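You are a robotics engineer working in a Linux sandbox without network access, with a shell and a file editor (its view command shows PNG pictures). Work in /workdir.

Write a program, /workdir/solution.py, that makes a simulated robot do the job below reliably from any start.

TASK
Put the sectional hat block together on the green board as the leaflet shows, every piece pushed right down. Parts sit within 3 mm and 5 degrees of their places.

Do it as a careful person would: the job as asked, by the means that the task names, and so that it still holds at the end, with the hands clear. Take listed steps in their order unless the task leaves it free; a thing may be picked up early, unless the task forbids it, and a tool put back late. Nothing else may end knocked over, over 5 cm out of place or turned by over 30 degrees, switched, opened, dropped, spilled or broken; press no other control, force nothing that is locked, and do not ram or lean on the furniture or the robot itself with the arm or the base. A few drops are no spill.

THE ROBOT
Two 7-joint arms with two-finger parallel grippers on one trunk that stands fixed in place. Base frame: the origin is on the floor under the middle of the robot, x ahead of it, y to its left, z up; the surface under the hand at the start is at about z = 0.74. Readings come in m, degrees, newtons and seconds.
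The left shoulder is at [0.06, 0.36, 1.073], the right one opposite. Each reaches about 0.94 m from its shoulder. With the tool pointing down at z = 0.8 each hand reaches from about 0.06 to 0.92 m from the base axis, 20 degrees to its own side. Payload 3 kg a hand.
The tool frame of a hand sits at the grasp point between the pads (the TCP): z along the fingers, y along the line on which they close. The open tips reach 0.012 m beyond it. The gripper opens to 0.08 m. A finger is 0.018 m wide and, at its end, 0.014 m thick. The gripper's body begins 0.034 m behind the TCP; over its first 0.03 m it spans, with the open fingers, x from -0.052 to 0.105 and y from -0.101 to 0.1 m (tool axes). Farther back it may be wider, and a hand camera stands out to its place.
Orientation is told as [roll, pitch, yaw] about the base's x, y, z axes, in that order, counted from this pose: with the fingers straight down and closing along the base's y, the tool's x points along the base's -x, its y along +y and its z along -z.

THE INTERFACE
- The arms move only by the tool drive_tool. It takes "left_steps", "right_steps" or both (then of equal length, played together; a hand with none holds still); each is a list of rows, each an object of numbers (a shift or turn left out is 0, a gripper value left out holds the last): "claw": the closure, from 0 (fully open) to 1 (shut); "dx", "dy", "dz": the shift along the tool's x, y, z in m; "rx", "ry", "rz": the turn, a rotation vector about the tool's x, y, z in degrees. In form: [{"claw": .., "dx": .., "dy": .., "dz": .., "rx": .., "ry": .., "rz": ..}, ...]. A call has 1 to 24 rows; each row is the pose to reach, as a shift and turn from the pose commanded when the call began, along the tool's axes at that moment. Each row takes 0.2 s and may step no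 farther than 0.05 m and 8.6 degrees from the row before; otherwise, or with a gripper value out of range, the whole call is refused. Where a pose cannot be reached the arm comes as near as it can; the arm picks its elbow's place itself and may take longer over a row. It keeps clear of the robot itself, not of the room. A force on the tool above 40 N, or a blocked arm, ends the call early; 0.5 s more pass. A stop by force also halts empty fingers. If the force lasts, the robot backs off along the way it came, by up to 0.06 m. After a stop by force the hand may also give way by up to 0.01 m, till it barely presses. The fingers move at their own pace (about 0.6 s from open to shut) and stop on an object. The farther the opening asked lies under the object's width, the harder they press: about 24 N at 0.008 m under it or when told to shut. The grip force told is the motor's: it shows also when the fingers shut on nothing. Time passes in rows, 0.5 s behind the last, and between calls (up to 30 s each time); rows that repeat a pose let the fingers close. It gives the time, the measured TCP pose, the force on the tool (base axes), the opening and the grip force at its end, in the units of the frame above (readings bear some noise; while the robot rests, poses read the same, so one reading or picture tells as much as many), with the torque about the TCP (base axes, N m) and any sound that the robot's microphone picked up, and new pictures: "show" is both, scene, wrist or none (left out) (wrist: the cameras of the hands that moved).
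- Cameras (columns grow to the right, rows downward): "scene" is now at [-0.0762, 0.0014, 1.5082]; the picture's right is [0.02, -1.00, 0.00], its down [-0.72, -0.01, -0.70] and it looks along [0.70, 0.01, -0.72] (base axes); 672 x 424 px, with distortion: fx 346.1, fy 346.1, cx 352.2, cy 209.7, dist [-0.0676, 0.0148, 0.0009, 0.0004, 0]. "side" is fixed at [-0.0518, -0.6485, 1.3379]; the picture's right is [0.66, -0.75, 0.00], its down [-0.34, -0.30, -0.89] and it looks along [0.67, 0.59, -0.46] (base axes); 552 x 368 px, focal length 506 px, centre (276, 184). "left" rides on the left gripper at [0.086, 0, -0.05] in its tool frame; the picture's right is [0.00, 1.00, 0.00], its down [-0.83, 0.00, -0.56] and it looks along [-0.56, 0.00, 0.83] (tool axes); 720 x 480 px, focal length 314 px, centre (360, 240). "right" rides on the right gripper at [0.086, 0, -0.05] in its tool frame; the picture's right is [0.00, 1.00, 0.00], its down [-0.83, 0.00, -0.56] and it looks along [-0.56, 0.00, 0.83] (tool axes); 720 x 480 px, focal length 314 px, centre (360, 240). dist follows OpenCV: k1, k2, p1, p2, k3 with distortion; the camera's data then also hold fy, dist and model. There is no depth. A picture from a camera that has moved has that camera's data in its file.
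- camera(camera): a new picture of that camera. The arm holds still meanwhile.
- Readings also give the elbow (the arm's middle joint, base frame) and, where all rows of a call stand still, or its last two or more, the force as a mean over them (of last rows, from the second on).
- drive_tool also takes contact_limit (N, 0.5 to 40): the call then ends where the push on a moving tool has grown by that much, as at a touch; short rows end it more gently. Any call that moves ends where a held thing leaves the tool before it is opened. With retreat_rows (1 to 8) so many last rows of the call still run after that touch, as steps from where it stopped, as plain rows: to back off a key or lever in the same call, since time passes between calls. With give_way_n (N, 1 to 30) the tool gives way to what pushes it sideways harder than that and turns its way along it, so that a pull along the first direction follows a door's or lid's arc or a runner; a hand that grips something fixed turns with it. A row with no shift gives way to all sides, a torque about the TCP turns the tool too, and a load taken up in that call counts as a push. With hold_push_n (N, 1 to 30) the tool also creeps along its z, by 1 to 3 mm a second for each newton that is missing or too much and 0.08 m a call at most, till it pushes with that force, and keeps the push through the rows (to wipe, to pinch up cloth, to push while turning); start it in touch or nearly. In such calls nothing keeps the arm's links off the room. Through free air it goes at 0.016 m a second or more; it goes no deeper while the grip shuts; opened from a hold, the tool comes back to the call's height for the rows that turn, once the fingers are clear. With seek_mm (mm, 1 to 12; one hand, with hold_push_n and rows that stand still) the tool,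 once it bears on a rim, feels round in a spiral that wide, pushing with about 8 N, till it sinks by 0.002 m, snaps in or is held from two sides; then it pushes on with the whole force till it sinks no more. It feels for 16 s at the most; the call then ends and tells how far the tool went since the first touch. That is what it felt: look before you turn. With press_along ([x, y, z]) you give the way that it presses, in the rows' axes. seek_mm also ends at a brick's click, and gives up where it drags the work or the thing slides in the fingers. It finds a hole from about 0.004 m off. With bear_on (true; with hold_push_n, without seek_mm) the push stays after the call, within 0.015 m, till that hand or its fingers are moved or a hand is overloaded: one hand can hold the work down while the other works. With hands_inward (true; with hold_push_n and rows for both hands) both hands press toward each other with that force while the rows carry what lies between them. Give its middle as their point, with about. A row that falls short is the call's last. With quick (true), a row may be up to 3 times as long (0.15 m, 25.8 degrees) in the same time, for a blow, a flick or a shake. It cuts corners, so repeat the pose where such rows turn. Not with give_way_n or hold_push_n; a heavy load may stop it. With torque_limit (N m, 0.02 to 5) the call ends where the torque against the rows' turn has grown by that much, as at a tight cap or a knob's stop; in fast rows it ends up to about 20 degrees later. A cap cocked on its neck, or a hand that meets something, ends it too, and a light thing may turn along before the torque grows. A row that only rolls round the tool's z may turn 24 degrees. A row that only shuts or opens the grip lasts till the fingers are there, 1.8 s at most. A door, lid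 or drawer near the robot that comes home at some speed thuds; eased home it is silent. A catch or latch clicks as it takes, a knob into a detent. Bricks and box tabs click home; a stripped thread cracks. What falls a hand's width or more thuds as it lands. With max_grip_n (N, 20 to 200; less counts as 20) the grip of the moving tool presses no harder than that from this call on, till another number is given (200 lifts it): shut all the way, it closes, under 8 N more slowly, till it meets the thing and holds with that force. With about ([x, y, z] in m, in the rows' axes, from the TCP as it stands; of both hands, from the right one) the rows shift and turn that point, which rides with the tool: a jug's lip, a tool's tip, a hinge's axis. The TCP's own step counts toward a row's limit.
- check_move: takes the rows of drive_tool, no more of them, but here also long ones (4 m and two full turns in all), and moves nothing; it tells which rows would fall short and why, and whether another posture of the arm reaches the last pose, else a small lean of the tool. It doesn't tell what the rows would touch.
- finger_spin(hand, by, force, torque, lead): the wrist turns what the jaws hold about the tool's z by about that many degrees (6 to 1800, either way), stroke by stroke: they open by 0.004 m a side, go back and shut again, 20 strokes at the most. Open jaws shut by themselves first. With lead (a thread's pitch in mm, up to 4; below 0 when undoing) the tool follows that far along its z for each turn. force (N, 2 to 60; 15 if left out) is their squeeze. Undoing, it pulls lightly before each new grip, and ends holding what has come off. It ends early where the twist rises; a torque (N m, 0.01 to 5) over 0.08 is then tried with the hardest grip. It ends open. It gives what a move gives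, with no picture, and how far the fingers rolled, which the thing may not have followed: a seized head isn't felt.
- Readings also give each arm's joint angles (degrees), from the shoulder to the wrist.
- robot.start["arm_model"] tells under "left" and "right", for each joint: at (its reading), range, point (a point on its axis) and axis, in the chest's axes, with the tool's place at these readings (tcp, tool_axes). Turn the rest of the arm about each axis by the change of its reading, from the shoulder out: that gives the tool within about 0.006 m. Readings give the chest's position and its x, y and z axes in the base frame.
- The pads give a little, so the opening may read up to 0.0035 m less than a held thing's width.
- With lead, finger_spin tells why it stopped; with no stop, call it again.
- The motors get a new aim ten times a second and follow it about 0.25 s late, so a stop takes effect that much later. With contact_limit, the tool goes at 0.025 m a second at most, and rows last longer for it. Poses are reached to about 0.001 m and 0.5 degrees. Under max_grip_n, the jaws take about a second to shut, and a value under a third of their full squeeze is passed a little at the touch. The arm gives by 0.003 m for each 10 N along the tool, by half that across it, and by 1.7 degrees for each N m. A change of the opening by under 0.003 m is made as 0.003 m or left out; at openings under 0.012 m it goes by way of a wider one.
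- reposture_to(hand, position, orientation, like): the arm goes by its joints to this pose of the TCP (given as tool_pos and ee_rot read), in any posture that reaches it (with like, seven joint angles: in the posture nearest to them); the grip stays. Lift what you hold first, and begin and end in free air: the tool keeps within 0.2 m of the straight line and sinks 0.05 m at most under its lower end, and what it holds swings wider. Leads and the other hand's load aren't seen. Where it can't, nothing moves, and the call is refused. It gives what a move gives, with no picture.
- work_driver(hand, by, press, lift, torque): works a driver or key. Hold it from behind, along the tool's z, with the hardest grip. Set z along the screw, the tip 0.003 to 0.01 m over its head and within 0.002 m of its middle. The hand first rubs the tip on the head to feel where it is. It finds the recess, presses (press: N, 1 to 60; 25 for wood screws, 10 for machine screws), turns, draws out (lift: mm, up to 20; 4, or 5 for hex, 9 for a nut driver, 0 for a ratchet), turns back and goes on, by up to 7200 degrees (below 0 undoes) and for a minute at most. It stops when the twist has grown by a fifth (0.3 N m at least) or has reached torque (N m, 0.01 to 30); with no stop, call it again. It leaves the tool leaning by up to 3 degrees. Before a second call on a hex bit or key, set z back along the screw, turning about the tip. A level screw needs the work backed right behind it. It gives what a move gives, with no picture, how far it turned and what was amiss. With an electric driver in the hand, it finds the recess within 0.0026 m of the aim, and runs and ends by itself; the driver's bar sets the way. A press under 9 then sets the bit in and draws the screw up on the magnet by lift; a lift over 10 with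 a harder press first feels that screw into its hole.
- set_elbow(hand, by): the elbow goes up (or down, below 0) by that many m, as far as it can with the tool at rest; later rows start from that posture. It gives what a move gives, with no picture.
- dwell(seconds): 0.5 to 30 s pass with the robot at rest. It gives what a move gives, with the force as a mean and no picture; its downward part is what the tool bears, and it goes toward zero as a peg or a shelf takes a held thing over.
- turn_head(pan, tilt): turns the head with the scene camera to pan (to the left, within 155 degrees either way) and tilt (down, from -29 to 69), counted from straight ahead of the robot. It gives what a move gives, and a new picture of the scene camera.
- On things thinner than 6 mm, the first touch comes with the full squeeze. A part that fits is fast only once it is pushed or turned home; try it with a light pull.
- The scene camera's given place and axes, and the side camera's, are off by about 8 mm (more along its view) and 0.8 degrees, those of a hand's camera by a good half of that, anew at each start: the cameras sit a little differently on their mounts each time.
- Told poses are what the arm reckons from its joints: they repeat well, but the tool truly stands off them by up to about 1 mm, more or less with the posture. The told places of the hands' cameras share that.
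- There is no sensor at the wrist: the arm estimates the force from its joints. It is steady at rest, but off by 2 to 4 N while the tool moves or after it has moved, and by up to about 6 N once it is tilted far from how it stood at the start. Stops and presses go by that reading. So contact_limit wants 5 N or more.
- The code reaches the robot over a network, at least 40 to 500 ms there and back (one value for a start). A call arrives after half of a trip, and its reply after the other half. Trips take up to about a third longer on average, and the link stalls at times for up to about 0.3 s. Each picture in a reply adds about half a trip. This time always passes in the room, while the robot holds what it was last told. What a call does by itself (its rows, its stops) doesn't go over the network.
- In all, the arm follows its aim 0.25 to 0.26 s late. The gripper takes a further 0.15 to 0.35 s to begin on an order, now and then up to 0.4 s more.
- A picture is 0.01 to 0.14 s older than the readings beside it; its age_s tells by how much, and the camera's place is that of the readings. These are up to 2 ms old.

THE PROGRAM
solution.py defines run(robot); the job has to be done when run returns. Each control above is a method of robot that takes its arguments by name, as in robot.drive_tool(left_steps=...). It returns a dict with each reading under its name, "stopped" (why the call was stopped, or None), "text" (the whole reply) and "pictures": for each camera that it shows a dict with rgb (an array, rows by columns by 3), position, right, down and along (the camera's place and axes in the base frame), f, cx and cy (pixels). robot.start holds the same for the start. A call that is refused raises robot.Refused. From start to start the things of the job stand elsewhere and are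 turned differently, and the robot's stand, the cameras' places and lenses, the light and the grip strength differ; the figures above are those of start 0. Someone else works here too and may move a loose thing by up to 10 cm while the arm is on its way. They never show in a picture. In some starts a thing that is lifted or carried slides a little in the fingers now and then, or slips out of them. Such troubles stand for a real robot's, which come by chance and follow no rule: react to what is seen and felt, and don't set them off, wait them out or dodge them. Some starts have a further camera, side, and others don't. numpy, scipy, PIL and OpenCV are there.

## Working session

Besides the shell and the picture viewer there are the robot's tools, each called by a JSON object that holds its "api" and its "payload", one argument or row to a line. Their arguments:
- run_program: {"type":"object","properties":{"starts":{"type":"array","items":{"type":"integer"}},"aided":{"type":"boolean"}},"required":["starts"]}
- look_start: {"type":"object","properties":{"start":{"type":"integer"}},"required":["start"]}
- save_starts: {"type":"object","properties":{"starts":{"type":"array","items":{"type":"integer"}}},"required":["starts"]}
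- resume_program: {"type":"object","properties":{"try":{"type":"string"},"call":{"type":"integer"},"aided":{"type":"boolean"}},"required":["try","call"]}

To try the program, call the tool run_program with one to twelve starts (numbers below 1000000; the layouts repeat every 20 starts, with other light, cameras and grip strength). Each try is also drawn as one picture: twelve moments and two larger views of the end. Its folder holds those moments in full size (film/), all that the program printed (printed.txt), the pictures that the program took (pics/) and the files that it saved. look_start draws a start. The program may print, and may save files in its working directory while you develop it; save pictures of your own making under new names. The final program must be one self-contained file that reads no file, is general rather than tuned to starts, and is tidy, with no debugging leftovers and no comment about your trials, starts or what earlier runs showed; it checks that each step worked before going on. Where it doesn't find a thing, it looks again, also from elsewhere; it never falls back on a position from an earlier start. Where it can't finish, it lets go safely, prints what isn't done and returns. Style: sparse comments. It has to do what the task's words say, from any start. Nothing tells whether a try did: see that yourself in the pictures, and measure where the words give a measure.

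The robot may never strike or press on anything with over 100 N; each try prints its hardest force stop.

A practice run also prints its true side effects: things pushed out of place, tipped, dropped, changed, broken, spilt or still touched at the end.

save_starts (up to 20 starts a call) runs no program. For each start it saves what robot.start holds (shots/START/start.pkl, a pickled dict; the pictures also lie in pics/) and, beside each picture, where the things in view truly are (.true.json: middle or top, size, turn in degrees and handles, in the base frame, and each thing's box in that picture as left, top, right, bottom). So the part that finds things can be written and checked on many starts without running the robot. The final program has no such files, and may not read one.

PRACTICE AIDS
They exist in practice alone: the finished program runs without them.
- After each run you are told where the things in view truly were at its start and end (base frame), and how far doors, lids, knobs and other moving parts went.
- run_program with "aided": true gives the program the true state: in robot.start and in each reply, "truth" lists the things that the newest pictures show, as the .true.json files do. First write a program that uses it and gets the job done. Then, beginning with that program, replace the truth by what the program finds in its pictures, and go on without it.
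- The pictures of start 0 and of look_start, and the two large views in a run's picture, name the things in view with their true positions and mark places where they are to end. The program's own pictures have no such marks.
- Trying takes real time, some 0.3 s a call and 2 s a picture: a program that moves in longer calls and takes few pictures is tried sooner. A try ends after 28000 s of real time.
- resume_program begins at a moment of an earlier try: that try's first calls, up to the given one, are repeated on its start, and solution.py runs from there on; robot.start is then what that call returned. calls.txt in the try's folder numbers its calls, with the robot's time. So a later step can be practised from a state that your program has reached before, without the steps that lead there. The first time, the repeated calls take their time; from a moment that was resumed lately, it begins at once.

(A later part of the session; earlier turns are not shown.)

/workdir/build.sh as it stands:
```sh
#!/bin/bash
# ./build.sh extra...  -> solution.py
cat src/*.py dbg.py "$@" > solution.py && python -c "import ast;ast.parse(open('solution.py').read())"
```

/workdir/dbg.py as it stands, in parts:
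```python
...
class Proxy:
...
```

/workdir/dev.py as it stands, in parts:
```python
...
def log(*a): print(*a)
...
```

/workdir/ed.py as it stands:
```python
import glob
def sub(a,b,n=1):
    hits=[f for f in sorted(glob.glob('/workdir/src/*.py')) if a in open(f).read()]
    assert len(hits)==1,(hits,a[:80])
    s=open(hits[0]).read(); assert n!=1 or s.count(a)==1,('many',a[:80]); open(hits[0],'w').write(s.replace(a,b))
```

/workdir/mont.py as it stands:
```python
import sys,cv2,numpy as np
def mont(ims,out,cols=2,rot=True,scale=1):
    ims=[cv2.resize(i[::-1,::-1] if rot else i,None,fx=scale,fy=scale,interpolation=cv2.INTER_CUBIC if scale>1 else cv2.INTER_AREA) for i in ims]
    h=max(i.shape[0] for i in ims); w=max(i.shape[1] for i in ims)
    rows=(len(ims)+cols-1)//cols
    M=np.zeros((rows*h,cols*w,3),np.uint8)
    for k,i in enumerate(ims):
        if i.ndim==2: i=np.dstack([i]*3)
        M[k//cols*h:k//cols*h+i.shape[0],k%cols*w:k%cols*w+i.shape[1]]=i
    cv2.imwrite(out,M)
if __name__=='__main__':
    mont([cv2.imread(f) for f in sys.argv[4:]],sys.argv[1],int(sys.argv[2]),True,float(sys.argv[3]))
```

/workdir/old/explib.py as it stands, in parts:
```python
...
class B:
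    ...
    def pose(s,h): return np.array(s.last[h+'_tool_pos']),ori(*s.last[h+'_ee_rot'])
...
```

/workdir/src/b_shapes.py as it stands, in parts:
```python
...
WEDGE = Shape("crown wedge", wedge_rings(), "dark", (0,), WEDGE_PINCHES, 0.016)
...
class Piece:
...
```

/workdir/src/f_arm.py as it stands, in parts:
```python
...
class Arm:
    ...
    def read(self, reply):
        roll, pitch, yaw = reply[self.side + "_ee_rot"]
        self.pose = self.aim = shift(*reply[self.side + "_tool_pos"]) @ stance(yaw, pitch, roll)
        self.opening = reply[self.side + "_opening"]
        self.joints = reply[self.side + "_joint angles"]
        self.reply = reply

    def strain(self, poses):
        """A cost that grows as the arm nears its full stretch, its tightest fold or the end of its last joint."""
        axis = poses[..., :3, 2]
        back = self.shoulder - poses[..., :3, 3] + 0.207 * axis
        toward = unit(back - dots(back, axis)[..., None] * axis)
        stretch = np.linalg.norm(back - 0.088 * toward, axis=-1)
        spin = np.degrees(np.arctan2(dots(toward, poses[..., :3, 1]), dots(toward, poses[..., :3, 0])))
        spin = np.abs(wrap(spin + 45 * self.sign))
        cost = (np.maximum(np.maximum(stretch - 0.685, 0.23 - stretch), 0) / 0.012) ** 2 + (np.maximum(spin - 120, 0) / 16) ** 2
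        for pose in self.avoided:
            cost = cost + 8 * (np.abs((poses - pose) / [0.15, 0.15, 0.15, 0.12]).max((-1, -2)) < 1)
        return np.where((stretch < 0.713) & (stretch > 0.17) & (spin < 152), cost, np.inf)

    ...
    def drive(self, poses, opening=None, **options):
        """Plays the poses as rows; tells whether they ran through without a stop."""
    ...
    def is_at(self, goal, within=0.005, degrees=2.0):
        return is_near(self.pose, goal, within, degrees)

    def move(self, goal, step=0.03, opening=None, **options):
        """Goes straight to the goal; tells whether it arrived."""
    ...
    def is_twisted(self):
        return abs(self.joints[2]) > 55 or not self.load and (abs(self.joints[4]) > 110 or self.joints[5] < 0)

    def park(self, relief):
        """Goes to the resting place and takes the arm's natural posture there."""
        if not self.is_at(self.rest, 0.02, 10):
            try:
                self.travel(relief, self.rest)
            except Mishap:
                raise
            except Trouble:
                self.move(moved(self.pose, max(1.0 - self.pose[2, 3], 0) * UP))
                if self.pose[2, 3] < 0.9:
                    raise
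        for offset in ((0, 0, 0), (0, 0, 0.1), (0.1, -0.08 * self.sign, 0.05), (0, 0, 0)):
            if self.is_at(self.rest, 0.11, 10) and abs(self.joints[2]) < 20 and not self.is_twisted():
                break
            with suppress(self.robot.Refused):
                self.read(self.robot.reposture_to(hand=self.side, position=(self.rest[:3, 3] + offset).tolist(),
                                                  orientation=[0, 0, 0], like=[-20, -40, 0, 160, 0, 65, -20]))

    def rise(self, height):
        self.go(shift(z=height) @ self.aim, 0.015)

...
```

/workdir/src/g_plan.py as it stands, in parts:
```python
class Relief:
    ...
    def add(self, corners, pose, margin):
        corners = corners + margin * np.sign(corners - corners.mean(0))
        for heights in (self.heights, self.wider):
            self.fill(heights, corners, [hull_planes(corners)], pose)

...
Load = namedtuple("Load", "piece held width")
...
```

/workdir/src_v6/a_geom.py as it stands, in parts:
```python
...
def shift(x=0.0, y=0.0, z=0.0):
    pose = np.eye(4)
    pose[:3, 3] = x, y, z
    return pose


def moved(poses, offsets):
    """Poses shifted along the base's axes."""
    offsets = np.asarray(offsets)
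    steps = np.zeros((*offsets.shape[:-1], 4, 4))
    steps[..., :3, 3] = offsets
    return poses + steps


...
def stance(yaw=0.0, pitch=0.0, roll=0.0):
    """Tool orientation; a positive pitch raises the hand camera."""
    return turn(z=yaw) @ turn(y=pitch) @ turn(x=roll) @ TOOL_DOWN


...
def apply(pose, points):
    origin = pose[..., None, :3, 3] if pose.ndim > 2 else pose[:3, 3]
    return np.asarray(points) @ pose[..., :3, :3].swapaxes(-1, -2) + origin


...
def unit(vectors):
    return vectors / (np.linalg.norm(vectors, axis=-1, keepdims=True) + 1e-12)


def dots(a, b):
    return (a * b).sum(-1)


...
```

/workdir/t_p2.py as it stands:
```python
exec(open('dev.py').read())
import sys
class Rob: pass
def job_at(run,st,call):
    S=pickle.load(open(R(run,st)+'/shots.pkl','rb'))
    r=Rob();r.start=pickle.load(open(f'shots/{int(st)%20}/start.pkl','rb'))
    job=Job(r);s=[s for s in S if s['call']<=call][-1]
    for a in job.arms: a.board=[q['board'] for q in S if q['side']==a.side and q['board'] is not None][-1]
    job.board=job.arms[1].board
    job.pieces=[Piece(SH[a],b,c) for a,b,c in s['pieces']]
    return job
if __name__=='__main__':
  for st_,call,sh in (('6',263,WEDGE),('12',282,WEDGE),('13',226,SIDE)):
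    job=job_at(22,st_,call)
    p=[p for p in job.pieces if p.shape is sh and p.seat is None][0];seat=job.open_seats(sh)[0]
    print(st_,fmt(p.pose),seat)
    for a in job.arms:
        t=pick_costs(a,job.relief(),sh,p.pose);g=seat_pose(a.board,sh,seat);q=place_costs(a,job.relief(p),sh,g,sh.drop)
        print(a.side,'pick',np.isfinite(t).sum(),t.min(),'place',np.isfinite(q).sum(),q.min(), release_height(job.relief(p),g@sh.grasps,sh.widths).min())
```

```bash
cd /workdir && grep -l "meet the other" runs/0[2-4]*/log.txt; awk '$1>=204 && $1<=209' runs/043_start130/joints.txt; python - <<'EOF'
import re,glob,numpy as np
exec(open('dev.py').read())
out=[]
for d in sorted(glob.glob('runs/03[0-9]_*')+glob.glob('runs/04[0-9]_*')):
    try: L=open(d+'/joints.txt').read().split('\n')
    except: continue
    bad={int(c) for c in re.findall(r'\[(\d+)\].*meet the other',open(d+'/log.txt').read())}
    best=None
    for l in L:
        m=re.match(r'(\d+) drive (.) (\[.*?\]) (\[.*?\])',l)
        if not m: continue
        s=1 if m[2]=='l' else -1;p=np.array(eval(m[3]))/1e3;r=eval(m[4]);T=shift(*p)@stance(r[2],r[1],r[0])
        P=apply(T,[(0,0,0),(0,0,-.2)]);rest=np.array([.36,-.48*s])
        dist=np.linalg.norm(P[:,:2]-rest,axis=1).min()
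        if best is None or dist<best[0]: best=(round(dist,3),d[5:],m[1],m[2],m[3],m[4],int(m[1]) in bad)
    if best: out.append(best)
for o in sorted(out)[:12]: print(*o)
EOF
sed -n '/^\[44[0-9]\]/,/^\[458\]/p' runs/043_start132/log.txt | cut -c1-200;  awk '$1>=444 && $1<=459' runs/043_start132/joints.txt
```

```text
runs/043_start130/log.txt
205 drive r [359, -480, 1020] [0, 0, 0] [-29, -39, 8, 162, 6, 56, -26] el [-52, -285, 1371]
206 drive l [413, 78, 961] [14, 2, -83] [13, -10, 28, 150, -14, 32, -31] el [65, 319, 1397]
207 drive l [463, -302, 904] [2, 28, -161] [44, 55, 32, 68, -59, 68, -72] el [243, 120, 1198]
208 set_e l [463, -302, 905] [2, 28, -161] [44, 55, 32, 69, -59, 68, -71] el [243, 120, 1199]
209 drive l [463, -302, 905] [2, 28, -161] [44, 55, 32, 69, -59, 68, -71] el [243, 120, 1199]
0.151 043_start130 229 l [455, -304, 906] [2, 28, -160] True
0.199 032_start110 477 l [426, -292, 788] [0, 0, 0] False
0.244 032_start116 82 r [550, 298, 795] [0, 24, -156] False
0.251 040_start125 84 r [549, 283, 795] [0, 24, -160] False
0.275 040_start121 245 l [486, -236, 918] [0, 0, 1] False
0.28 040_start124 201 l [514, -246, 919] [0, 0, -3] False
0.28 040_start126 201 l [500, -238, 812] [0, 0, 14] False
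0.299 040_start128 163 l [438, -191, 812] [0, 0, -70] False
0.306 039_start110 88 r [557, 239, 790] [0, 12, -152] False
0.316 043_start136 534 l [538, -90, 906] [-33, 10, 173] False
0.339 032_start117 432 r [463, 69, 968] [0, 25, 100] False
0.341 040_start122 74 l [548, -164, 902] [0, 10, -84] False
[443]    short: right hand out of reach, approached as far as the arm can: row 1
[445]   held [-0.0, 0.0, 0.0, -0.0, -0.0, -0.0] 0.8 [-0.0, -0.0, 0.0, -0.0, -0.0, -0.0] 0.8 
[448]    short: left hand out of reach, approached as far as the arm can: row 1
[455]    short: left hand out of reach, approached as far as the arm can: row 1
[456]    short: left hand out of reach, approached as far as the arm can: row 14 (row 14: joint 1 at its end (1 is at the shoulder); short by 0.005 m and 0.0 degrees)
[457]    short: left hand out of reach, approached as far as the arm can: row 1
[458]    short: left hand out of reach, approached as far as the arm can: row 4 (row 4: joint 1 at its end (1 is at the shoulder); short by 0.006 m and 0.0 degrees)
444 repos r [360, -480, 1020] [0, 0, 0] [-29, -38, 7, 162, 5, 56, -26] el [-51, -288, 1372]
446 drive l [454, 340, 837] [-9, -5, -27] [128, -7, -128, 157, 14, 19, -40] el [166, 390, 1380]
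447 drive l [360, 480, 1020] [0, 0, 0] [122, 46, -144, 160, 28, 62, -45] el [5, 183, 1342]
448 set_e l [360, 480, 1020] [0, 0, 0] [142, 39, -164, 162, 12, 57, -32] el [-35, 257, 1368]
453 drive l [419, 387, 837] [0, 2, 0] [104, -1, -110, 162, -5, 19, -1] el [144, 375, 1388]
454 drive l [490, 76, 835] [0, 11, 0] [154, -39, -123, 126, -37, 48, 57] el [300, 400, 1291]
455 set_e l [489, 75, 835] [0, 11, 0] [160, -34, -129, 126, -29, 45, 52] el [287, 373, 1307]
456 drive l [668, 21, 927] [0, 12, 0] [164, -81, -92, 72, -71, 98, 57] el [383, 368, 1119]
457 set_e l [668, 21, 927] [0, 12, 0] [164, -80, -93, 73, -70, 97, 57] el [383, 368, 1123]
458 drive l [667, 20, 927] [0, 12, 0] [164, -80, -93, 72, -69, 97, 57] el [382, 367, 1124]
459 set_e l [667, 20, 927] [0, 12, 0] [164, -80, -93, 72, -69, 97, 57] el [382, 368, 1124]
```

```bash
cd /workdir && awk '$1>=464 && $1<=490' runs/043_start132/joints.txt; awk '$1>=448 && $1<=453' runs/043_start132/calls.txt | cut -c1-200;  awk '$1>=424 && $1<=443' runs/043_start132/joints.txt | grep " l "; grep -c repos runs/04[03]*/joints.txt; for d in runs/04[03]*; do echo -n "$(grep -c reposture $d/calls.txt) "; done
```

```text
464 drive l [476, 20, 836] [-3, 6, -34] [145, -84, -96, 119, -81, 83, 49] el [366, 472, 1098]
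465 set_e l [476, 19, 837] [-3, 6, -34] [161, -41, -123, 122, -43, 49, 33] el [311, 371, 1281]
466 drive l [473, 21, 832] [0, 12, -150] [155, -50, -112, 126, -77, 58, -58] el [331, 404, 1250]
467 set_e l [473, 22, 832] [0, 12, -150] [162, -39, -121, 127, -68, 48, -62] el [304, 365, 1290]
469 drive l [473, 22, 833] [0, 12, -150] [161, -40, -120, 127, -69, 49, -61] el [307, 368, 1287]
470 drive l [473, 21, 814] [0, 12, -150] [158, -49, -116, 126, -78, 55, -58] el [332, 390, 1251]
471 drive l [472, 21, 813] [0, 13, -150] [158, -49, -116, 126, -78, 55, -57] el [332, 390, 1251]
472 drive l [472, 22, 839] [0, 13, -150] [155, -47, -113, 127, -75, 56, -59] el [322, 396, 1265]
473 drive l [414, 250, 929] [6, 2, -75] [82, -42, -70, 158, -60, 52, -14] el [109, 557, 1329]
474 set_e l [415, 251, 929] [6, 2, -75] [48, -20, -34, 162, -29, 34, -35] el [64, 424, 1393]
475 drive l [361, 480, 1020] [0, 0, 0] [10, -44, -33, 160, -25, 61, -2] el [-97, 434, 1350]
476 set_e l [360, 479, 1020] [0, 0, 0] [0, -40, -22, 161, -16, 58, -9] el [-86, 391, 1364]
477 repos l [360, 480, 1020] [0, 0, 0] [-28, -38, 7, 162, 5, 56, -26] el [-52, 289, 1371]
478 drive l [484, 32, 981] [0, 10, 45] [-14, 8, 50, 126, 5, 51, 77] el [170, 323, 1378]
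480 drive l [533, -16, 969] [0, 25, -30] [-1, 43, 51, 86, -24, 91, 24] el [313, 299, 1270]
481 set_e l [533, -17, 969] [0, 25, -30] [18, 33, 24, 87, -8, 87, 14] el [273, 254, 1296]
483 drive l [459, -50, 968] [0, 25, -100] [22, 24, 33, 105, -31, 77, -32] el [219, 247, 1335]
485 drive l [419, 6, 974] [0, 20, -165] [10, -3, 38, 140, -27, 36, -96] el [98, 302, 1392]
487 drive l [427, 97, 962] [0, -20, -60] [14, -12, 23, 155, 35, 21, -53] el [59, 326, 1398]
489 drive l [360, 480, 1020] [0, 0, 0] [-30, -38, 9, 162, 7, 57, -27] el [-47, 283, 1372]
490 drive r [472, 21, 918] [0, 6, 29] [3, 22, 41, 119, -17, 52, 25] el [234, -297, 1342]
448 984.6 s set_elbow
449 989.5 s drive_tool
450 993.4 s drive_tool
451 994.5 s set_elbow
452 998.1 s drive_tool
453 999.2 s set_elbow
432 drive l [417, 72, 971] [1, -31, -90] [52, -11, -16, 152, 50, 28, -97] el [88, 361, 1398]
433 drive l [418, 52, 939] [1, -32, -91] [55, -4, -16, 149, 60, 26, -105] el [111, 327, 1394]
435 drive l [417, 48, 928] [1, -33, -90] [56, -2, -16, 148, 67, 26, -110] el [117, 317, 1392]
436 drive l [417, 48, 928] [1, -33, -90] [56, -2, -16, 148, 67, 26, -110] el [117, 317, 1392]
437 drive l [417, 22, 885] [1, -33, -90] [143, -28, -106, 151, 15, 2, -74] el [243, 398, 1341]
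438 drive l [417, 22, 885] [1, -33, -90] [143, -28, -106, 151, 15, 2, -74] el [243, 398, 1341]
runs/040_start120/joints.txt:0
runs/040_start121/joints.txt:0
runs/040_start122/joints.txt:0
runs/040_start123/joints.txt:0
runs/040_start124/joints.txt:0
runs/040_start125/joints.txt:1
runs/040_start126/joints.txt:0
runs/040_start127/joints.txt:0
runs/040_start128/joints.txt:0
runs/040_start129/joints.txt:0
runs/043_start130/joints.txt:2
runs/043_start131/joints.txt:0
runs/043_start132/joints.txt:6
runs/043_start133/joints.txt:1
runs/043_start135/joints.txt:3
runs/043_start136/joints.txt:0
0 0 0 0 0 1 0 0 0 0 2 0 6 1 3 0 
```

```bash
cd /workdir && cat > e9.py <<'EOF'
from ed import sub
sub('''        for offset in ((0, 0, 0), (0, 0, 0.1), (0.1, -0.08 * self.sign, 0.05), (0, 0, 0)):
            if self.is_at(self.rest, 0.11, 10) and abs(self.joints[2]) < 20 and not self.is_twisted():
                break
            with suppress(self.robot.Refused):
                self.read(self.robot.reposture_to(hand=self.side, position=(self.rest[:3, 3] + offset).tolist(),
                                                  orientation=[0, 0, 0], like=[-20, -40, 0, 160, 0, 65, -20]))
''','''        for ahead, up in ((0, 0), (0.2, 0.05), (0.1, 0.12), (0, 0.1)):
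            if self.is_at(self.rest, 0.25, 10) and abs(self.joints[2]) < 20 and not self.is_twisted():
                break
            spot = moved(self.rest, (ahead, -0.4 * ahead * self.sign, up))
            if ahead or up:
                self.move(spot)
            with suppress(self.robot.Refused):
                self.read(self.robot.reposture_to(hand=self.side, position=spot[:3, 3].tolist(), orientation=[0, 0, 0],
                                                  like=[-20, -40, 0, 160, 0, 65, -20]))
        if not self.is_at(self.rest, 0.02, 10):
            self.move(self.rest)
''')
sub('''        """A cost that grows as the arm nears its full stretch, its tightest fold or the end of its last joint."""
        axis = poses[..., :3, 2]
        back = self.shoulder - poses[..., :3, 3] + 0.207 * axis
        toward = unit(back - dots(back, axis)[..., None] * axis)
''','''        """A cost that grows as the arm nears its full stretch, its tightest fold, the end of its last joint
        or the other hand's resting place."""
        axis = poses[..., :3, 2]
        wrist = poses[..., :3, 3] - 0.207 * axis
        back, apart = self.shoulder - wrist, np.linalg.norm(wrist[..., :2] - self.rest[:2, 3] * [1, -1], axis=-1)
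        toward = unit(back - dots(back, axis)[..., None] * axis)
''')
sub('''        cost = (np.maximum(np.maximum(stretch - 0.685, 0.23 - stretch), 0) / 0.012) ** 2 + (np.maximum(spin - 120, 0) / 16) ** 2
''','''        excess = [(stretch - 0.685) / 0.012, (0.23 - stretch) / 0.012, (spin - 120) / 16, (0.25 - apart) / 0.02]
        cost = (np.maximum(excess, 0) ** 2).sum(0)
''')
sub("(spin < 152), cost","(spin < 152) & (apart > 0.2), cost")
sub("[0.15, 0.15, 0.15, 0.12]","[0.25, 0.25, 0.25, 0.2]")
EOF
PYTHONPATH=. python e9.py
cat > res.py <<'EOF'
_ai=Arm.__init__
def ai(self,robot,side):
    robot.start['pictures']={side:dict(rgb=np.zeros((2,2,3)),right=[1,0,0],down=[0,1,0],along=[0,0,1],position=[0,0,0],f=1,cx=1,cy=1)}
    _ai(self,robot,side)
Arm.__init__=ai
def run(robot):
    arm=Arm(Proxy(robot),'left');arm.load=Load(Piece(WEDGE,np.eye(4)),np.eye(4),.045)
    arm.park(None);print(arm.joints,arm.pose[:3,3],CALLS)
EOF
./build.sh aid.py res.py
```

```text
(no output)
```

{"api": "resume_program", "payload": {
  "try": "043_start132",
  "call": 448
}}

```text
start 132: the program ran to its end; ended at 994 s after 8 calls; force stops 0; side effects: hb key is still touched; picture: runs/044_start132/film.png
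truly, at the start (base frame, m): long brim piece middle [0.727, 0.217, 0.752], turned 0.0 degrees; short brim piece middle [0.69, 0.3, 0.752], turned 90.0 degrees; crown end piece middle [0.616, -0.177, 0.777], turned -98.0 degrees; crown side piece middle [0.766, -0.197, 0.777], turned -120.0 degrees; sizing slip middle [0.622, -0.356, 0.782], turned -73.0 degrees; long brim piece middle [0.674, 0.386, 0.752], turned -4.0 degrees; short brim piece middle [0.731, 0.491, 0.752], turned 94.0 degrees; crown end piece middle [0.587, -0.281, 0.777], turned -92.0 degrees; crown side piece middle [0.759, -0.331, 0.777], turned -64.0 degrees; sizing slip middle [0.632, -0.39, 0.782], turned -73.0 degrees; crown wedge middle [0.774, -0.417, 0.777], turned 118.0 degrees; slip holder middle [0.627, -0.373, 0.751], turned -73.0 degrees; leaflet middle [0.94, 0.228, 0.873], turned -87.0 degrees
truly, at the end (base frame, m): long brim piece middle [0.607, 0.02, 0.77], turned 90.0 degrees; short brim piece middle [0.692, -0.077, 0.77], turned -90.0 degrees; crown end piece middle [0.692, -0.039, 0.795], turned -90.0 degrees; crown side piece middle [0.738, 0.02, 0.795], turned -90.0 degrees; sizing slip middle [0.622, -0.356, 0.782], turned -73.0 degrees; long brim piece middle [0.777, 0.02, 0.77], turned -90.0 degrees; short brim piece middle [0.693, 0.117, 0.77], turned 90.0 degrees; crown end piece middle [0.692, 0.078, 0.795], turned 90.0 degrees; crown side piece middle [0.645, 0.019, 0.795], turned 90.0 degrees; sizing slip middle [0.632, -0.39, 0.782], turned -73.0 degrees; crown wedge middle [0.368, 0.48, 0.985], turned -90.0 degrees; yellow felt flower middle [0.605, 0.58, 0.746], turned -67.0 degrees; slip holder middle [0.627, -0.373, 0.751], turned -73.0 degrees; red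 felt flower middle [0.605, 0.665, 0.746], turned -90.0 degrees; blue felt flower middle [0.69, 0.58, 0.746], turned -21.0 degrees
[119.7, 47.0, -141.6, 160.2, 30.7, 63.3, -47.0] [0.3601 0.4807 1.0204] [8]
```

```bash
cd /workdir && cat runs/044_start132/joints.txt; cat > res.py <<'EOF'
_ai=Arm.__init__
def ai(self,robot,side):
    robot.start['pictures']={side:dict(rgb=np.zeros((2,2,3)),right=[1,0,0],down=[0,1,0],along=[0,0,1],position=[0,0,0],f=1,cx=1,cy=1)}
    _ai(self,robot,side)
Arm.__init__=ai
def run(robot):
    arm=Arm(Proxy(robot),'left');arm.load=Load(Piece(WEDGE,np.eye(4)),np.eye(4),.045)
    for x,y,z in ((.36,.48,1.02),(.5,.42,1.07),(.58,.4,1.07),(.62,.36,1.07)):
        arm.move(shift(x,y,z)@stance());print(arm.joints)
        try:
            arm.read(arm.robot.reposture_to(hand='left',position=[x,y,z],orientation=[0,0,0],like=[-20,-40,0,160,0,65,-20]));print('ok',arm.joints);break
        except robot.Refused as e: print(str(e)[:250])
EOF
./build.sh aid.py res.py
```

```text
2 drive l [560, 401, 1071] [0, 0, 0] [116, 14, -123, 127, 14, 61, -15] el [107, 299, 1390]
4 drive l [460, 439, 1140] [0, 0, 0] [124, 35, -142, 135, 21, 76, -30] el [31, 225, 1369]
6 drive l [360, 480, 1120] [0, 0, 0] [119, 51, -149, 149, 24, 79, -45] el [0, 162, 1326]
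8 drive l [360, 481, 1020] [0, 0, 0] [120, 47, -142, 160, 31, 63, -47] el [12, 172, 1336]
```

{"api": "resume_program", "payload": {
  "try": "043_start132",
  "call": 448
}}

```text
start 132: the program ran to its end; ended at 992 s after 8 calls; force stops 0; side effects: hb key is still touched; picture: runs/045_start132/film.png
truly, at the start (base frame, m): long brim piece middle [0.727, 0.217, 0.752], turned 0.0 degrees; short brim piece middle [0.69, 0.3, 0.752], turned 90.0 degrees; crown end piece middle [0.616, -0.177, 0.777], turned -98.0 degrees; crown side piece middle [0.766, -0.197, 0.777], turned -120.0 degrees; sizing slip middle [0.622, -0.356, 0.782], turned -73.0 degrees; long brim piece middle [0.674, 0.386, 0.752], turned -4.0 degrees; short brim piece middle [0.731, 0.491, 0.752], turned 94.0 degrees; crown end piece middle [0.587, -0.281, 0.777], turned -92.0 degrees; crown side piece middle [0.759, -0.331, 0.777], turned -64.0 degrees; sizing slip middle [0.632, -0.39, 0.782], turned -73.0 degrees; crown wedge middle [0.774, -0.417, 0.777], turned 118.0 degrees; slip holder middle [0.627, -0.373, 0.751], turned -73.0 degrees; leaflet middle [0.94, 0.228, 0.873], turned -87.0 degrees
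truly, at the end (base frame, m): long brim piece middle [0.607, 0.02, 0.77], turned 90.0 degrees; short brim piece middle [0.692, -0.077, 0.77], turned -90.0 degrees; crown end piece middle [0.692, -0.039, 0.795], turned -90.0 degrees; crown side piece middle [0.738, 0.02, 0.795], turned -90.0 degrees; sizing slip middle [0.622, -0.356, 0.782], turned -73.0 degrees; long brim piece middle [0.777, 0.02, 0.77], turned -90.0 degrees; short brim piece middle [0.693, 0.117, 0.77], turned 90.0 degrees; crown end piece middle [0.692, 0.078, 0.795], turned 90.0 degrees; crown side piece middle [0.645, 0.019, 0.795], turned 90.0 degrees; sizing slip middle [0.632, -0.39, 0.782], turned -73.0 degrees; crown wedge middle [0.628, 0.36, 1.035], turned -90.0 degrees; yellow felt flower middle [0.605, 0.58, 0.746], turned -67.0 degrees; slip holder middle [0.627, -0.373, 0.751], turned -73.0 degrees; blue felt flower middle [0.69, 0.58, 0.746], turned -21.0 degrees; gilt press button middle [0.77, 0.555, 0.747], turned -90.0 degrees; leaflet middle [0.94, 0.228, 0.873], turned -87.0 degrees
[140.9, 39.7, -162.2, 161.5, 13.4, 57.6, -32.3]
it found no way there; nothing moved
[123.3, 25.3, -134.8, 137.0, 20.0, 63.0, -23.5]
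it found no way there; nothing moved
[116.8, 8.1, -123.0, 123.7, 7.8, 60.9, -10.3]
it found no way there; nothing moved
[117.4, -5.1, -115.9, 115.8, -5.3, 62.0, 3.7]
it found no way there; nothing moved
```

```bash
cd /workdir && cat > res.py <<'EOF'
_ai=Arm.__init__
def ai(self,robot,side):
    robot.start['pictures']={side:dict(rgb=np.zeros((2,2,3)),right=[1,0,0],down=[0,1,0],along=[0,0,1],position=[0,0,0],f=1,cx=1,cy=1)}
    _ai(self,robot,side)
Arm.__init__=ai
def run(robot):
    arm=Arm(Proxy(robot),'left');arm.load=Load(Piece(WEDGE,np.eye(4)),np.eye(4),.045)
    x,y,z=.6,.38,1.07
    arm.move(shift(x,y,z)@stance());print(arm.joints)
    for d in (0,10,30,30,30,30):
        like=np.add(arm.joints,[-d,0,d,0,0,0,0]).tolist()
        try:
            arm.read(arm.robot.reposture_to(hand='left',position=[x,y,z],orientation=[0,0,0],like=like));print('ok',d,arm.joints)
        except robot.Refused as e: print(d,str(e)[:250])
    arm.robot.dwell(seconds=5);arm.drive([arm.aim]*20);print(arm.joints)
    print({k:np.round(v,2).tolist() for k,v in robot.start['arm_model']['left'].items() if k in('range','axis')})
EOF
./build.sh aid.py res.py
```

```text
(no output)
```

{"api": "resume_program", "payload": {
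  "try": "043_start132",
  "call": 448
}}

```text
start 132: the program ran to its end; ended at 1008 s after 9 calls; force stops 0; side effects: hb key is still touched; picture: runs/046_start132/film.png
truly, at the start (base frame, m): long brim piece middle [0.727, 0.217, 0.752], turned 0.0 degrees; short brim piece middle [0.69, 0.3, 0.752], turned 90.0 degrees; crown end piece middle [0.616, -0.177, 0.777], turned -98.0 degrees; crown side piece middle [0.766, -0.197, 0.777], turned -120.0 degrees; sizing slip middle [0.622, -0.356, 0.782], turned -73.0 degrees; long brim piece middle [0.674, 0.386, 0.752], turned -4.0 degrees; short brim piece middle [0.731, 0.491, 0.752], turned 94.0 degrees; crown end piece middle [0.587, -0.281, 0.777], turned -92.0 degrees; crown side piece middle [0.759, -0.331, 0.777], turned -64.0 degrees; sizing slip middle [0.632, -0.39, 0.782], turned -73.0 degrees; crown wedge middle [0.774, -0.417, 0.777], turned 118.0 degrees; slip holder middle [0.627, -0.373, 0.751], turned -73.0 degrees; leaflet middle [0.94, 0.228, 0.873], turned -87.0 degrees
truly, at the end (base frame, m): long brim piece middle [0.607, 0.02, 0.77], turned 90.0 degrees; short brim piece middle [0.692, -0.077, 0.77], turned -90.0 degrees; crown end piece middle [0.692, -0.039, 0.795], turned -90.0 degrees; crown side piece middle [0.738, 0.02, 0.795], turned -90.0 degrees; sizing slip middle [0.622, -0.356, 0.782], turned -73.0 degrees; long brim piece middle [0.777, 0.02, 0.77], turned -90.0 degrees; short brim piece middle [0.693, 0.117, 0.77], turned 90.0 degrees; crown end piece middle [0.692, 0.078, 0.795], turned 90.0 degrees; crown side piece middle [0.645, 0.019, 0.795], turned 90.0 degrees; sizing slip middle [0.632, -0.39, 0.782], turned -73.0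 degrees; crown wedge middle [0.608, 0.38, 1.035], turned -90.0 degrees; yellow felt flower middle [0.605, 0.58, 0.746], turned -67.0 degrees; blue felt flower middle [0.69, 0.58, 0.746], turned -21.0 degrees; slip holder middle [0.627, -0.373, 0.751], turned -73.0 degrees; gilt press button middle [0.77, 0.555, 0.747], turned -90.0 degrees; gilt press button middle [0.77, 0.605, 0.747], turned -90.0 degrees
[113.2, 2.4, -116.0, 120.0, 2.5, 61.0, -3.6]
ok 0 [113.1, 2.6, -116.0, 120.0, 2.8, 61.1, -4.3]
ok 10 [104.0, 4.1, -107.2, 120.1, 4.5, 61.1, -5.5]
ok 30 [69.0, -3.5, -70.2, 120.1, -3.8, 61.1, 0.6]
ok 30 [51.3, -1.9, -53.0, 120.1, -1.8, 61.1, -0.9]
ok 30 [28.1, -1.3, -30.1, 120.0, -0.8, 61.1, -1.6]
ok 30 [28.2, -1.3, -30.1, 120.0, -0.8, 61.1, -1.6]
[28.2, -1.3, -30.1, 120.0, -0.8, 61.1, -1.6]
{'range': [[-164.0, 164.0], [-99.0, 99.0], [-164.0, 164.0], [6.0, 174.0], [-164.0, 164.0], [-33.0, 179.0], [-209.0, 119.0]], 'axis': [[0.0, 0.0, -1.0], [0.16, 0.99, 0.0], [0.01, -0.0, -1.0], [0.25, 0.97, 0.0], [-0.82, 0.21, 0.54], [0.25, 0.97, -0.0], [-0.0, 0.0, 1.0]]}
```

```bash
cd /workdir && cat > e9.py <<'EOF'
from ed import sub
s=open('src/f_arm.py').read()
a=s.index("        for ahead, up in ((0, 0), (0.2");b=s.index("    def rise(self")
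sub(s[a:b],'''        if not self.is_at(self.rest, 0.02, 10) or abs(self.joints[2]) > 20 or self.is_twisted():
            self.reposture(self.rest, [-20, -40, 0, 160, 0, 65, -20])
        if self.is_at(self.rest, 0.02, 10) and self.is_twisted():
            self.unwind()

    def reposture(self, pose, like):
        with suppress(self.robot.Refused):
            self.read(self.robot.reposture_to(hand=self.side, position=pose[:3, 3].tolist(), orientation=[0, 0, 0], like=like))

    def unwind(self):
        """Turns the joints back step by step, at a place where the upper arm stands upright."""
        spot, natural = moved(self.rest, (0.24, -0.1 * self.sign, 0.05)), np.array([0, 0, 0, 120, 0, 61, 0])
        self.move(spot)
        for step in (35, 35, 35, 35, 35, 360):
            self.reposture(spot, (self.joints + np.clip(natural - self.joints, -step, step)).tolist())
        self.move(self.rest)

''')
EOF
PYTHONPATH=. python e9.py
cat > res.py <<'EOF'
_ai=Arm.__init__
def ai(self,robot,side):
    robot.start['pictures']={side:dict(rgb=np.zeros((2,2,3)),right=[1,0,0],down=[0,1,0],along=[0,0,1],position=[0,0,0],f=1,cx=1,cy=1)}
    _ai(self,robot,side)
Arm.__init__=ai
def run(robot):
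    arm=Arm(Proxy(robot),'left');arm.load=Load(Piece(WEDGE,np.eye(4)),np.eye(4),.045)
    arm.park(None);print(open('joints.txt').read())
EOF
./build.sh aid.py res.py
```

```text
(no output)
```

{"api": "resume_program", "payload": {
  "try": "043_start132",
  "call": 448
}}

```text
start 132: the program ran to its end; ended at 1001 s after 9 calls; force stops 0; side effects: hb key is still touched; picture: runs/047_start132/film.png
truly, at the start (base frame, m): long brim piece middle [0.727, 0.217, 0.752], turned 0.0 degrees; short brim piece middle [0.69, 0.3, 0.752], turned 90.0 degrees; crown end piece middle [0.616, -0.177, 0.777], turned -98.0 degrees; crown side piece middle [0.766, -0.197, 0.777], turned -120.0 degrees; sizing slip middle [0.622, -0.356, 0.782], turned -73.0 degrees; long brim piece middle [0.674, 0.386, 0.752], turned -4.0 degrees; short brim piece middle [0.731, 0.491, 0.752], turned 94.0 degrees; crown end piece middle [0.587, -0.281, 0.777], turned -92.0 degrees; crown side piece middle [0.759, -0.331, 0.777], turned -64.0 degrees; sizing slip middle [0.632, -0.39, 0.782], turned -73.0 degrees; crown wedge middle [0.774, -0.417, 0.777], turned 118.0 degrees; slip holder middle [0.627, -0.373, 0.751], turned -73.0 degrees; leaflet middle [0.94, 0.228, 0.873], turned -87.0 degrees
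truly, at the end (base frame, m): long brim piece middle [0.607, 0.02, 0.77], turned 90.0 degrees; short brim piece middle [0.692, -0.077, 0.77], turned -90.0 degrees; crown end piece middle [0.692, -0.039, 0.795], turned -90.0 degrees; crown side piece middle [0.738, 0.02, 0.795], turned -90.0 degrees; sizing slip middle [0.622, -0.356, 0.782], turned -73.0 degrees; long brim piece middle [0.777, 0.02, 0.77], turned -90.0 degrees; short brim piece middle [0.693, 0.117, 0.77], turned 90.0 degrees; crown end piece middle [0.692, 0.078, 0.795], turned 90.0 degrees; crown side piece middle [0.645, 0.019, 0.795], turned 90.0 degrees; sizing slip middle [0.632, -0.39, 0.782], turned -73.0 degrees; crown wedge middle [0.368, 0.479, 0.983], turned -90.0 degrees; yellow felt flower middle [0.605, 0.58, 0.746], turned -67.0 degrees; slip holder middle [0.627, -0.373, 0.751], turned -73.0 degrees; red felt flower middle [0.605, 0.665, 0.746], turned -90.0 degrees; blue felt flower middle [0.69, 0.58, 0.746], turned -21.0 degrees
2 drive l [600, 380, 1070] [0, 0, 0] [114, 2, -116, 120, 3, 61, -4] el [137, 351, 1390]
3 repos l [600, 380, 1069] [0, 0, 0] [76, -5, -77, 120, -5, 61, 2] el [136, 388, 1389]
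4 repos l [600, 380, 1070] [0, 0, 0] [52, -2, -54, 120, -2, 61, -1] el [136, 371, 1390]
5 repos l [600, 380, 1070] [0, 0, 0] [34, -1, -36, 120, -1, 61, -1] el [136, 367, 1390]
6 repos l [600, 380, 1070] [0, 0, 0] [9, -1, -11, 120, -1, 61, -2] el [137, 364, 1390]
7 repos l [600, 380, 1070] [0, 0, 0] [9, -1, -11, 120, 0, 61, -2] el [136, 364, 1391]
8 repos l [600, 380, 1070] [0, 0, 0] [9, -1, -11, 120, 0, 61, -2] el [136, 364, 1391]
9 drive l [360, 479, 1018] [0, 0, 0] [-4, -40, -18, 162, -13, 57, -11] el [-83, 374, 1367]
```

```bash
cd /workdir && python mkres.py 43 130 204 0.489 -0.281
```

```text
[('crown side piece', '(678.0 -506.1 740.1) yaw 21.2 tilt 0.0 -0.0', None), ('crown side piece', '(716.1 -347.9 740.1) yaw -12.3 tilt 0.0 0.0', None), ('sizing slip', '(514.7 -559.0 745.4) yaw -67.6 tilt -0.0 -0.0', None), ('sizing slip', '(500.9 -525.9 745.4) yaw -67.6 tilt -0.0 -0.0', None), ('crown wedge', '(716.1 -595.2 740.1) yaw 177.2 tilt -0.0 0.0', None), ('crown end piece', '(629.1 -430.5 739.9) yaw -84.6 tilt 0.0 0.0', None)]
```

{"api": "resume_program", "payload": {
  "try": "043_start130",
  "call": 204
}}

```text
start 130: the program ran to its end; ended at 1299 s after 428 calls; force stops 0; side effects: none; picture: runs/048_start130/film.png
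truly, at the start (base frame, m): long brim piece middle [0.648, 0.064, 0.752], turned 1.0 degrees; short brim piece middle [0.64, 0.15, 0.752], turned 90.0 degrees; crown end piece middle [0.533, -0.335, 0.777], turned -80.0 degrees; crown side piece middle [0.719, -0.349, 0.777], turned -103.0 degrees; sizing slip middle [0.502, -0.526, 0.782], turned -68.0 degrees; long brim piece middle [0.609, 0.243, 0.752], turned 2.0 degrees; short brim piece middle [0.586, 0.334, 0.752], turned -88.0 degrees; crown end piece middle [0.629, -0.427, 0.777], turned -86.0 degrees; crown side piece middle [0.68, -0.507, 0.777], turned -69.0 degrees; sizing slip middle [0.515, -0.559, 0.782], turned -68.0 degrees; crown wedge middle [0.716, -0.596, 0.777], turned 87.0 degrees; slip holder middle [0.509, -0.542, 0.751], turned -68.0 degrees
truly, at the end (base frame, m): long brim piece middle [0.556, -0.13, 0.77], turned 90.0 degrees; short brim piece middle [0.642, -0.227, 0.77], turned -90.0 degrees; crown end piece middle [0.642, -0.071, 0.795], turned 90.0 degrees; crown side piece middle [0.595, -0.131, 0.795], turned 90.0 degrees; sizing slip middle [0.64, -0.157, 0.795], turned -90.0 degrees; long brim piece middle [0.728, -0.13, 0.77], turned -90.0 degrees; short brim piece middle [0.642, -0.033, 0.77], turned 90.0 degrees; crown end piece middle [0.642, -0.189, 0.795], turned -90.0 degrees; crown side piece middle [0.689, -0.131, 0.795], turned -90.0 degrees; sizing slip middle [0.64, -0.104, 0.795], turned 90.0 degrees; crown wedge middle [0.642, -0.131, 0.795], turned -90.0 degrees; slip holder middle [0.509, -0.542, 0.751], turned -68.0 degrees; red felt flower middle [0.555, 0.515, 0.746], turned -90.0 degrees; yellow felt flower middle [0.555, 0.43, 0.746], turned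 -67.0 degrees; pink felt flower middle [0.64, 0.515, 0.746], turned -44.0 degrees; blue felt flower middle [0.64, 0.43, 0.746], turned -21.0 degrees
Looking again: the right hand did not get through: out of reach.
Looking again: the crown end piece slipped out of the fingers.
Looking again: the crown end piece slipped out of the fingers.
Looking again: the crown side piece is no longer in its place.
The hat block is together.
```

```bash
cd /workdir && grep -v -E "verify|row 1$|board|inspect|press|stop:" runs/048_start130/log.txt | cut -c1-220 | head -56
```

```text
[214]   found crown end piece (489.2 -280.8 768.9) yaw -70.5 tilt 8.1 89.6 0.84 none
[214] == crown end piece seat -90 right cost 49.2 G [-19, 40, 37] ax 2 tool [14, -3, 12] skew 0 AIR (449.2 -23.1 830.3) yaw 101.8 tilt -4.7 46.1 from (489.2 -280.8 768.9) yaw -70.5 tilt 8.1 89.6
[217]   pre [-0.1, -0.3, 0.0, 0.0, -0.0, -0.0] 0.98
[219]   pre [0.0, -0.4, 0.2, 0.1, -0.0, -0.0] 0.94
[224]   shut [-0.1, -0.2, -0.1, -0.1, 0.0, -0.5] 0.97 0.0747
[227]    short: right hand out of reach, approached as far as the arm can: row 14 (row 14: the arm would meet the robot's body; short by 0.008 m and 0.0 degrees)
[229]    short: right hand out of reach, approached as far as the arm can: row 1 (row 1: the arm would meet the robot's body; short by 0.007 m and 0.0 degrees)
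[231]    short: right hand out of reach, approached as far as the arm can: row 1 (row 1: the arm would meet the robot's body; short by 0.008 m and 0.0 degrees)
[233]    short: right hand out of reach, approached as far as the arm can: row 1 (row 1: the arm would meet the robot's body; short by 0.008 m and 0.0 degrees)
[234] TROUBLE the right hand did not get through: out of reach 
[235]    short: right hand out of reach, approached as far as the arm can: row 1 (row 1: the arm would meet the robot's body; short by 0.008 m and 0.0 degrees)
[237]    short: right hand out of reach, approached as far as the arm can: row 1 (row 1: the arm would meet the robot's body; short by 0.008 m and 0.0 degrees)
[239]    short: right hand out of reach, approached as far as the arm can: row 1 (row 1: the arm would meet the robot's body; short by 0.008 m and 0.0 degrees)
[241]    short: right hand out of reach, approached as far as the arm can: row 1 (row 1: the arm would meet the robot's body; short by 0.008 m and 0.0 degrees)
[243]    short: right hand out of reach, approached as far as the arm can: row 3 (row 3: the arm would meet the robot's body; short by 0.007 m and 0.0 degrees)
[244]    short: right hand out of reach, approached as far as the arm can: row 2 (row 2: the arm would meet the robot's body; short by 0.004 m and 0.0 degrees)
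[245]    short: right hand out of reach, approached as far as the arm can: row 2 (row 2: the arm would meet the robot's body; short by 0.004 m and 0.0 degrees)
[263]   found crown end piece (386.4 71.9 815.2) yaw -129.5 tilt 179.9 7.1 0.89 none
[263] == crown end piece seat 90 right cost 31.8 G [0, 0, 12] ax 0 tool [145, -14, -20] skew 0 AIR (420.0 -37.0 870.0) yaw -180.0 tilt 90.0 -0.0 from (386.4 71.9 815.2) yaw -129.5 tilt 179.9 7.1
[267]   pre [-0.4, -0.8, -0.1, -0.0, 0.0, 0.0] 0.65
[269]   pre [-0.4, -1.0, -0.5, -0.0, -0.0, 0.1] 0.84
[274]   shut [0.3, -0.5, -0.1, -0.1, -0.3, -0.1] 0.88 0.0581
[278]   held [-0.1, 0.0, 0.1, 0.0, -0.1, -0.1] 0.62 [-0.1, 0.0, 0.1, 0.0, -0.1, -0.1] 0.62 
[278]   hand over 8.2 gap 18.5 [-90. -66.   0.]
[281]   pre [-0.7, 1.6, 3.4, 0.6, -0.5, 0.3] 0.71
[286]   shut [-0.5, -0.0, -0.1, -0.2, 0.3, 0.1] 0.79 0.0577
[289]    short: right hand out of reach, approached as far as the arm can: row 6 (row 6: joint 5, 6 at its end (1 is at the shoulder); short by 0.018 m and 5.0 degrees)
[291]    short: right hand out of reach, approached as far as the arm can: row 2 (row 2: joint 5, 6 at its end (1 is at the shoulder); short by 0.015 m and 4.0 degrees)
[293]    short: right hand out of reach, approached as far as the arm can: row 1 (row 1: joint 5, 6 at its end (1 is at the shoulder); short by 0.006 m and 1.0 degrees)
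[295]    short: right hand out of reach, approached as far as the arm can: row 1 (row 1: joint 5, 6 at its end (1 is at the shoulder); short by 0.006 m and 1.0 degrees)
[297]    short: right hand out of reach, approached as far as the arm can: row 1 (row 1: joint 5, 6 at its end (1 is at the shoulder); short by 0.021 m and 1.0 degrees)
[298]    short: right hand out of reach, approached as far as the arm can: row 1 (row 1: joint 5, 6 at its end (1 is at the shoulder); short by 0.019 m and 1.0 degrees)
[299]    short: right hand out of reach, approached as far as the arm can: row 1 (row 1: joint 5, 6 at its end (1 is at the shoulder); short by 0.019 m and 1.0 degrees)
[301]   held [-0.0, -0.1, 0.0, -0.1, 0.2, -0.0] 0.72 [-0.0, -0.1, -0.0, -0.2, 0.3, -0.1] 0.72 
[302] TROUBLE the crown end piece slipped out of the fingers 
[314]   found crown end piece (393.5 -50.3 769.1) yaw 65.2 tilt 8.1 89.6 0.85 none
[314] == crown end piece seat -90 left cost 44.6 G [-19, 30, 37] ax 2 tool [-210, -9, -16] skew 0 AIR (403.9 27.9 828.1) yaw -87.8 tilt -0.0 45.0 from (393.5 -50.3 769.1) yaw 65.2 tilt 8.1 89.6
[318]   pre [-0.2, -0.0, 0.1, -0.1, 0.0, -0.0] 0.98
[320]   pre [-0.1, -0.1, 0.6, -0.1, 0.0, -0.0] 0.95
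[325]   shut [-0.0, -0.2, 0.3, -0.0, -0.1, -0.5] 0.97 0.0747
[330] TROUBLE the crown end piece slipped out of the fingers 
[340]   found crown end piece (449.3 -15.7 769.2) yaw -157.3 tilt -8.1 89.6 0.76 none
[340] == crown end piece seat 90 right cost 44.0 G [-19, -30, 37] ax 2 tool [118, -17, -9] skew 0 AIR (397.3 -22.8 828.1) yaw 72.8 tilt 0.0 45.0 from (449.3 -15.7 769.2) yaw -157.3 tilt -8.1 89.6
[344]   pre [-0.1, 1.0, 1.5, 0.2, 0.0, 0.0] 0.94
[346]   pre [0.0, 1.4, 1.4, 0.1, 0.0, 0.0] 0.97
[351]   shut [0.0, 0.1, 0.7, -0.5, -0.3, 0.3] 0.96 0.0747
[355]   held [0.1, -0.0, 0.3, -0.1, -0.0, 0.1] 0.95 [0.1, -0.0, 0.3, -0.1, -0.0, 0.1] 0.95 
[355]   hand over 8.8 gap 2.6 [-190.  -47.   -6.]
[361]   pre [1.6, -1.2, 2.2, 0.7, 0.1, 0.5] 0.9
[366]   shut [0.1, -0.3, -0.4, -0.3, 0.3, -0.4] 0.82 0.0577
[371]   held [0.0, -0.0, 0.2, -0.1, 0.2, -0.2] 0.93 [0.0, -0.0, 0.2, -0.1, 0.2, -0.2] 0.93 
[378]   held [-0.1, -0.0, 0.0, 0.2, -0.0, 0.0] 0.87 [-0.1, -0.0, 0.1, 0.2, -0.1, 0.1] 0.87 
[380]   down early 0.0 [-0.6, -0.3, 0.9, 0.0, 0.2, -0.1] F [0.5, -2.4, -0.1] open 57.7 t 816
[389] == crown end piece seat -90 right cost 0.2 G [0, 0, 52] ax 0 tool [5, 0, 0] skew 0  from (629.1 -430.5 739.9) yaw -84.6 tilt 0.0 0.0
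[394]   pre [0.3, -1.0, 0.1, 0.0, -0.0, -0.1] 0.81
[396]   pre [0.4, -0.9, 0.2, 0.0, -0.0, -0.0] 0.88
```

```bash
cd /workdir && awk '($1>=223 && $1<=229) || ($1>=274 && $1<=302) || ($1>=325 && $1<=330)' runs/048_start130/joints.txt; grep -E "^\[(30[0-2]|32[6-9]|330)\]" runs/048_start130/log.txt | cut -c1-150
```

```text
223 drive r [535, -308, 792] [0, 13, 14] [2, 24, 4, 132, -6, 37, -3] el [264, -347, 1328]
225 drive r [536, -308, 818] [0, 13, 14] [2, 20, 5, 132, -5, 40, -3] el [246, -348, 1341]
226 drive r [391, -160, 847] [-19, -22, 128] [-17, 3, 48, 157, 83, 21, -172] el [145, -322, 1386]
227 drive r [364, -44, 836] [-46, 16, -179] [-35, -99, 112, 162, 161, 94, -203] el [-149, -121, 995]
228 set_e r [364, -44, 836] [-46, 16, -179] [-35, -99, 112, 162, 161, 94, -203] el [-149, -121, 995]
229 drive r [364, -44, 835] [-46, 16, -179] [-35, -99, 112, 162, 162, 94, -203] el [-149, -121, 995]
275 drive r [388, 72, 830] [0, 24, 145] [35, 26, 22, 124, -51, 45, -48] el [211, -215, 1324]
276 drive r [419, -26, 871] [0, -66, 90] [-32, 58, 43, 135, -94, -31, -1] el [344, -471, 1189]
277 set_e r [420, -26, 871] [0, -66, 90] [-30, 57, 42, 135, -93, -32, -1] el [345, -462, 1196]
279 drive l [419, 115, 911] [0, -66, -90] [43, 4, -27, 153, 94, 63, -153] el [153, 325, 1384]
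280 drive l [420, 77, 894] [0, -66, -90] [45, 8, -24, 150, 101, 63, -155] el [168, 298, 1375]
282 drive l [421, 72, 892] [-2, -66, -89] [45, 10, -24, 149, 101, 64, -155] el [173, 293, 1372]
283 drive l [421, 72, 892] [-2, -66, -89] [45, 10, -24, 149, 101, 64, -155] el [173, 293, 1372]
284 drive l [421, 28, 871] [-2, -66, -89] [48, 15, -20, 145, 109, 63, -156] el [188, 261, 1357]
285 drive l [421, 27, 870] [-1, -66, -90] [48, 15, -19, 145, 109, 63, -156] el [188, 261, 1357]
287 drive r [420, -26, 872] [0, -66, 90] [-30, 56, 42, 135, -93, -32, -1] el [345, -463, 1196]
288 drive r [420, -118, 911] [0, -66, 90] [-50, 54, 50, 134, -124, -32, 26] el [294, -537, 1217]
289 drive r [404, -207, 937] [24, -45, 58] [-69, 44, 70, 134, -164, -33, 94] el [220, -556, 1279]
290 set_e r [405, -207, 937] [24, -45, 58] [-69, 44, 70, 134, -164, -33, 94] el [220, -556, 1279]
291 drive r [402, -214, 939] [24, -43, 56] [-70, 42, 70, 135, -162, -33, 95] el [212, -550, 1291]
292 set_e r [402, -214, 939] [24, -43, 56] [-70, 42, 70, 135, -162, -33, 95] el [212, -550, 1291]
293 drive r [401, -217, 939] [24, -42, 54] [-71, 41, 71, 136, -163, -33, 97] el [208, -551, 1293]
294 set_e r [401, -217, 939] [24, -42, 55] [-71, 41, 71, 136, -163, -33, 97] el [209, -551, 1293]
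295 drive r [400, -221, 940] [24, -41, 54] [-72, 40, 71, 136, -162, -33, 97] el [204, -546, 1299]
296 set_e r [400, -220, 940] [24, -41, 54] [-72, 40, 71, 136, -162, -33, 97] el [204, -546, 1299]
297 drive r [399, -220, 948] [24, -41, 53] [-73, 40, 74, 136, -164, -33, 100] el [198, -548, 1302]
298 drive r [398, -218, 956] [24, -42, 54] [-75, 39, 76, 137, -163, -33, 100] el [193, -546, 1306]
299 drive r [398, -218, 959] [23, -42, 54] [-76, 38, 77, 138, -162, -33, 99] el [189, -545, 1309]
300 repos r [360, -480, 1019] [0, 0, 0] [-29, -38, 8, 162, 6, 56, -26] el [-50, -287, 1372]
302 drive l [443, 63, 843] [1, -66, -92] [43, 21, -21, 142, 105, 67, -160] el [216, 255, 1340]
326 drive l [388, -3, 820] [0, 19, 150] [68, 20, -23, 148, -29, -4, -134] el [157, 208, 1345]
327 drive l [412, 7, 846] [5, -26, -110] [-13, 24, 55, 145, 27, 8, -99] el [244, 333, 1342]
328 set_e l [412, 6, 847] [5, -26, -110] [23, 15, 22, 141, 60, 18, -122] el [193, 270, 1358]
329 drive l [428, 14, 866] [-42, -8, -34] [19, 16, 16, 135, 64, 43, -57] el [208, 287, 1355]
[301]   held [-0.0, -0.1, 0.0, -0.1, 0.2, -0.0] 0.72 [-0.0, -0.1, -0.0, -0.2, 0.3, -0.1] 0.72 
[302]    stop: stopped in row 6 (left hand): the held thing left the tool; the commanded pose is now the measured one
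[302] TROUBLE the crown end piece slipped out of the fingers 
[328]    short: left hand out of reach, approached as far as the arm can: row 1
[329]    stop: stopped in row 11 (left hand): the held thing left the tool; the commanded pose is now the measured one
[330] TROUBLE the crown end piece slipped out of the fingers 
```

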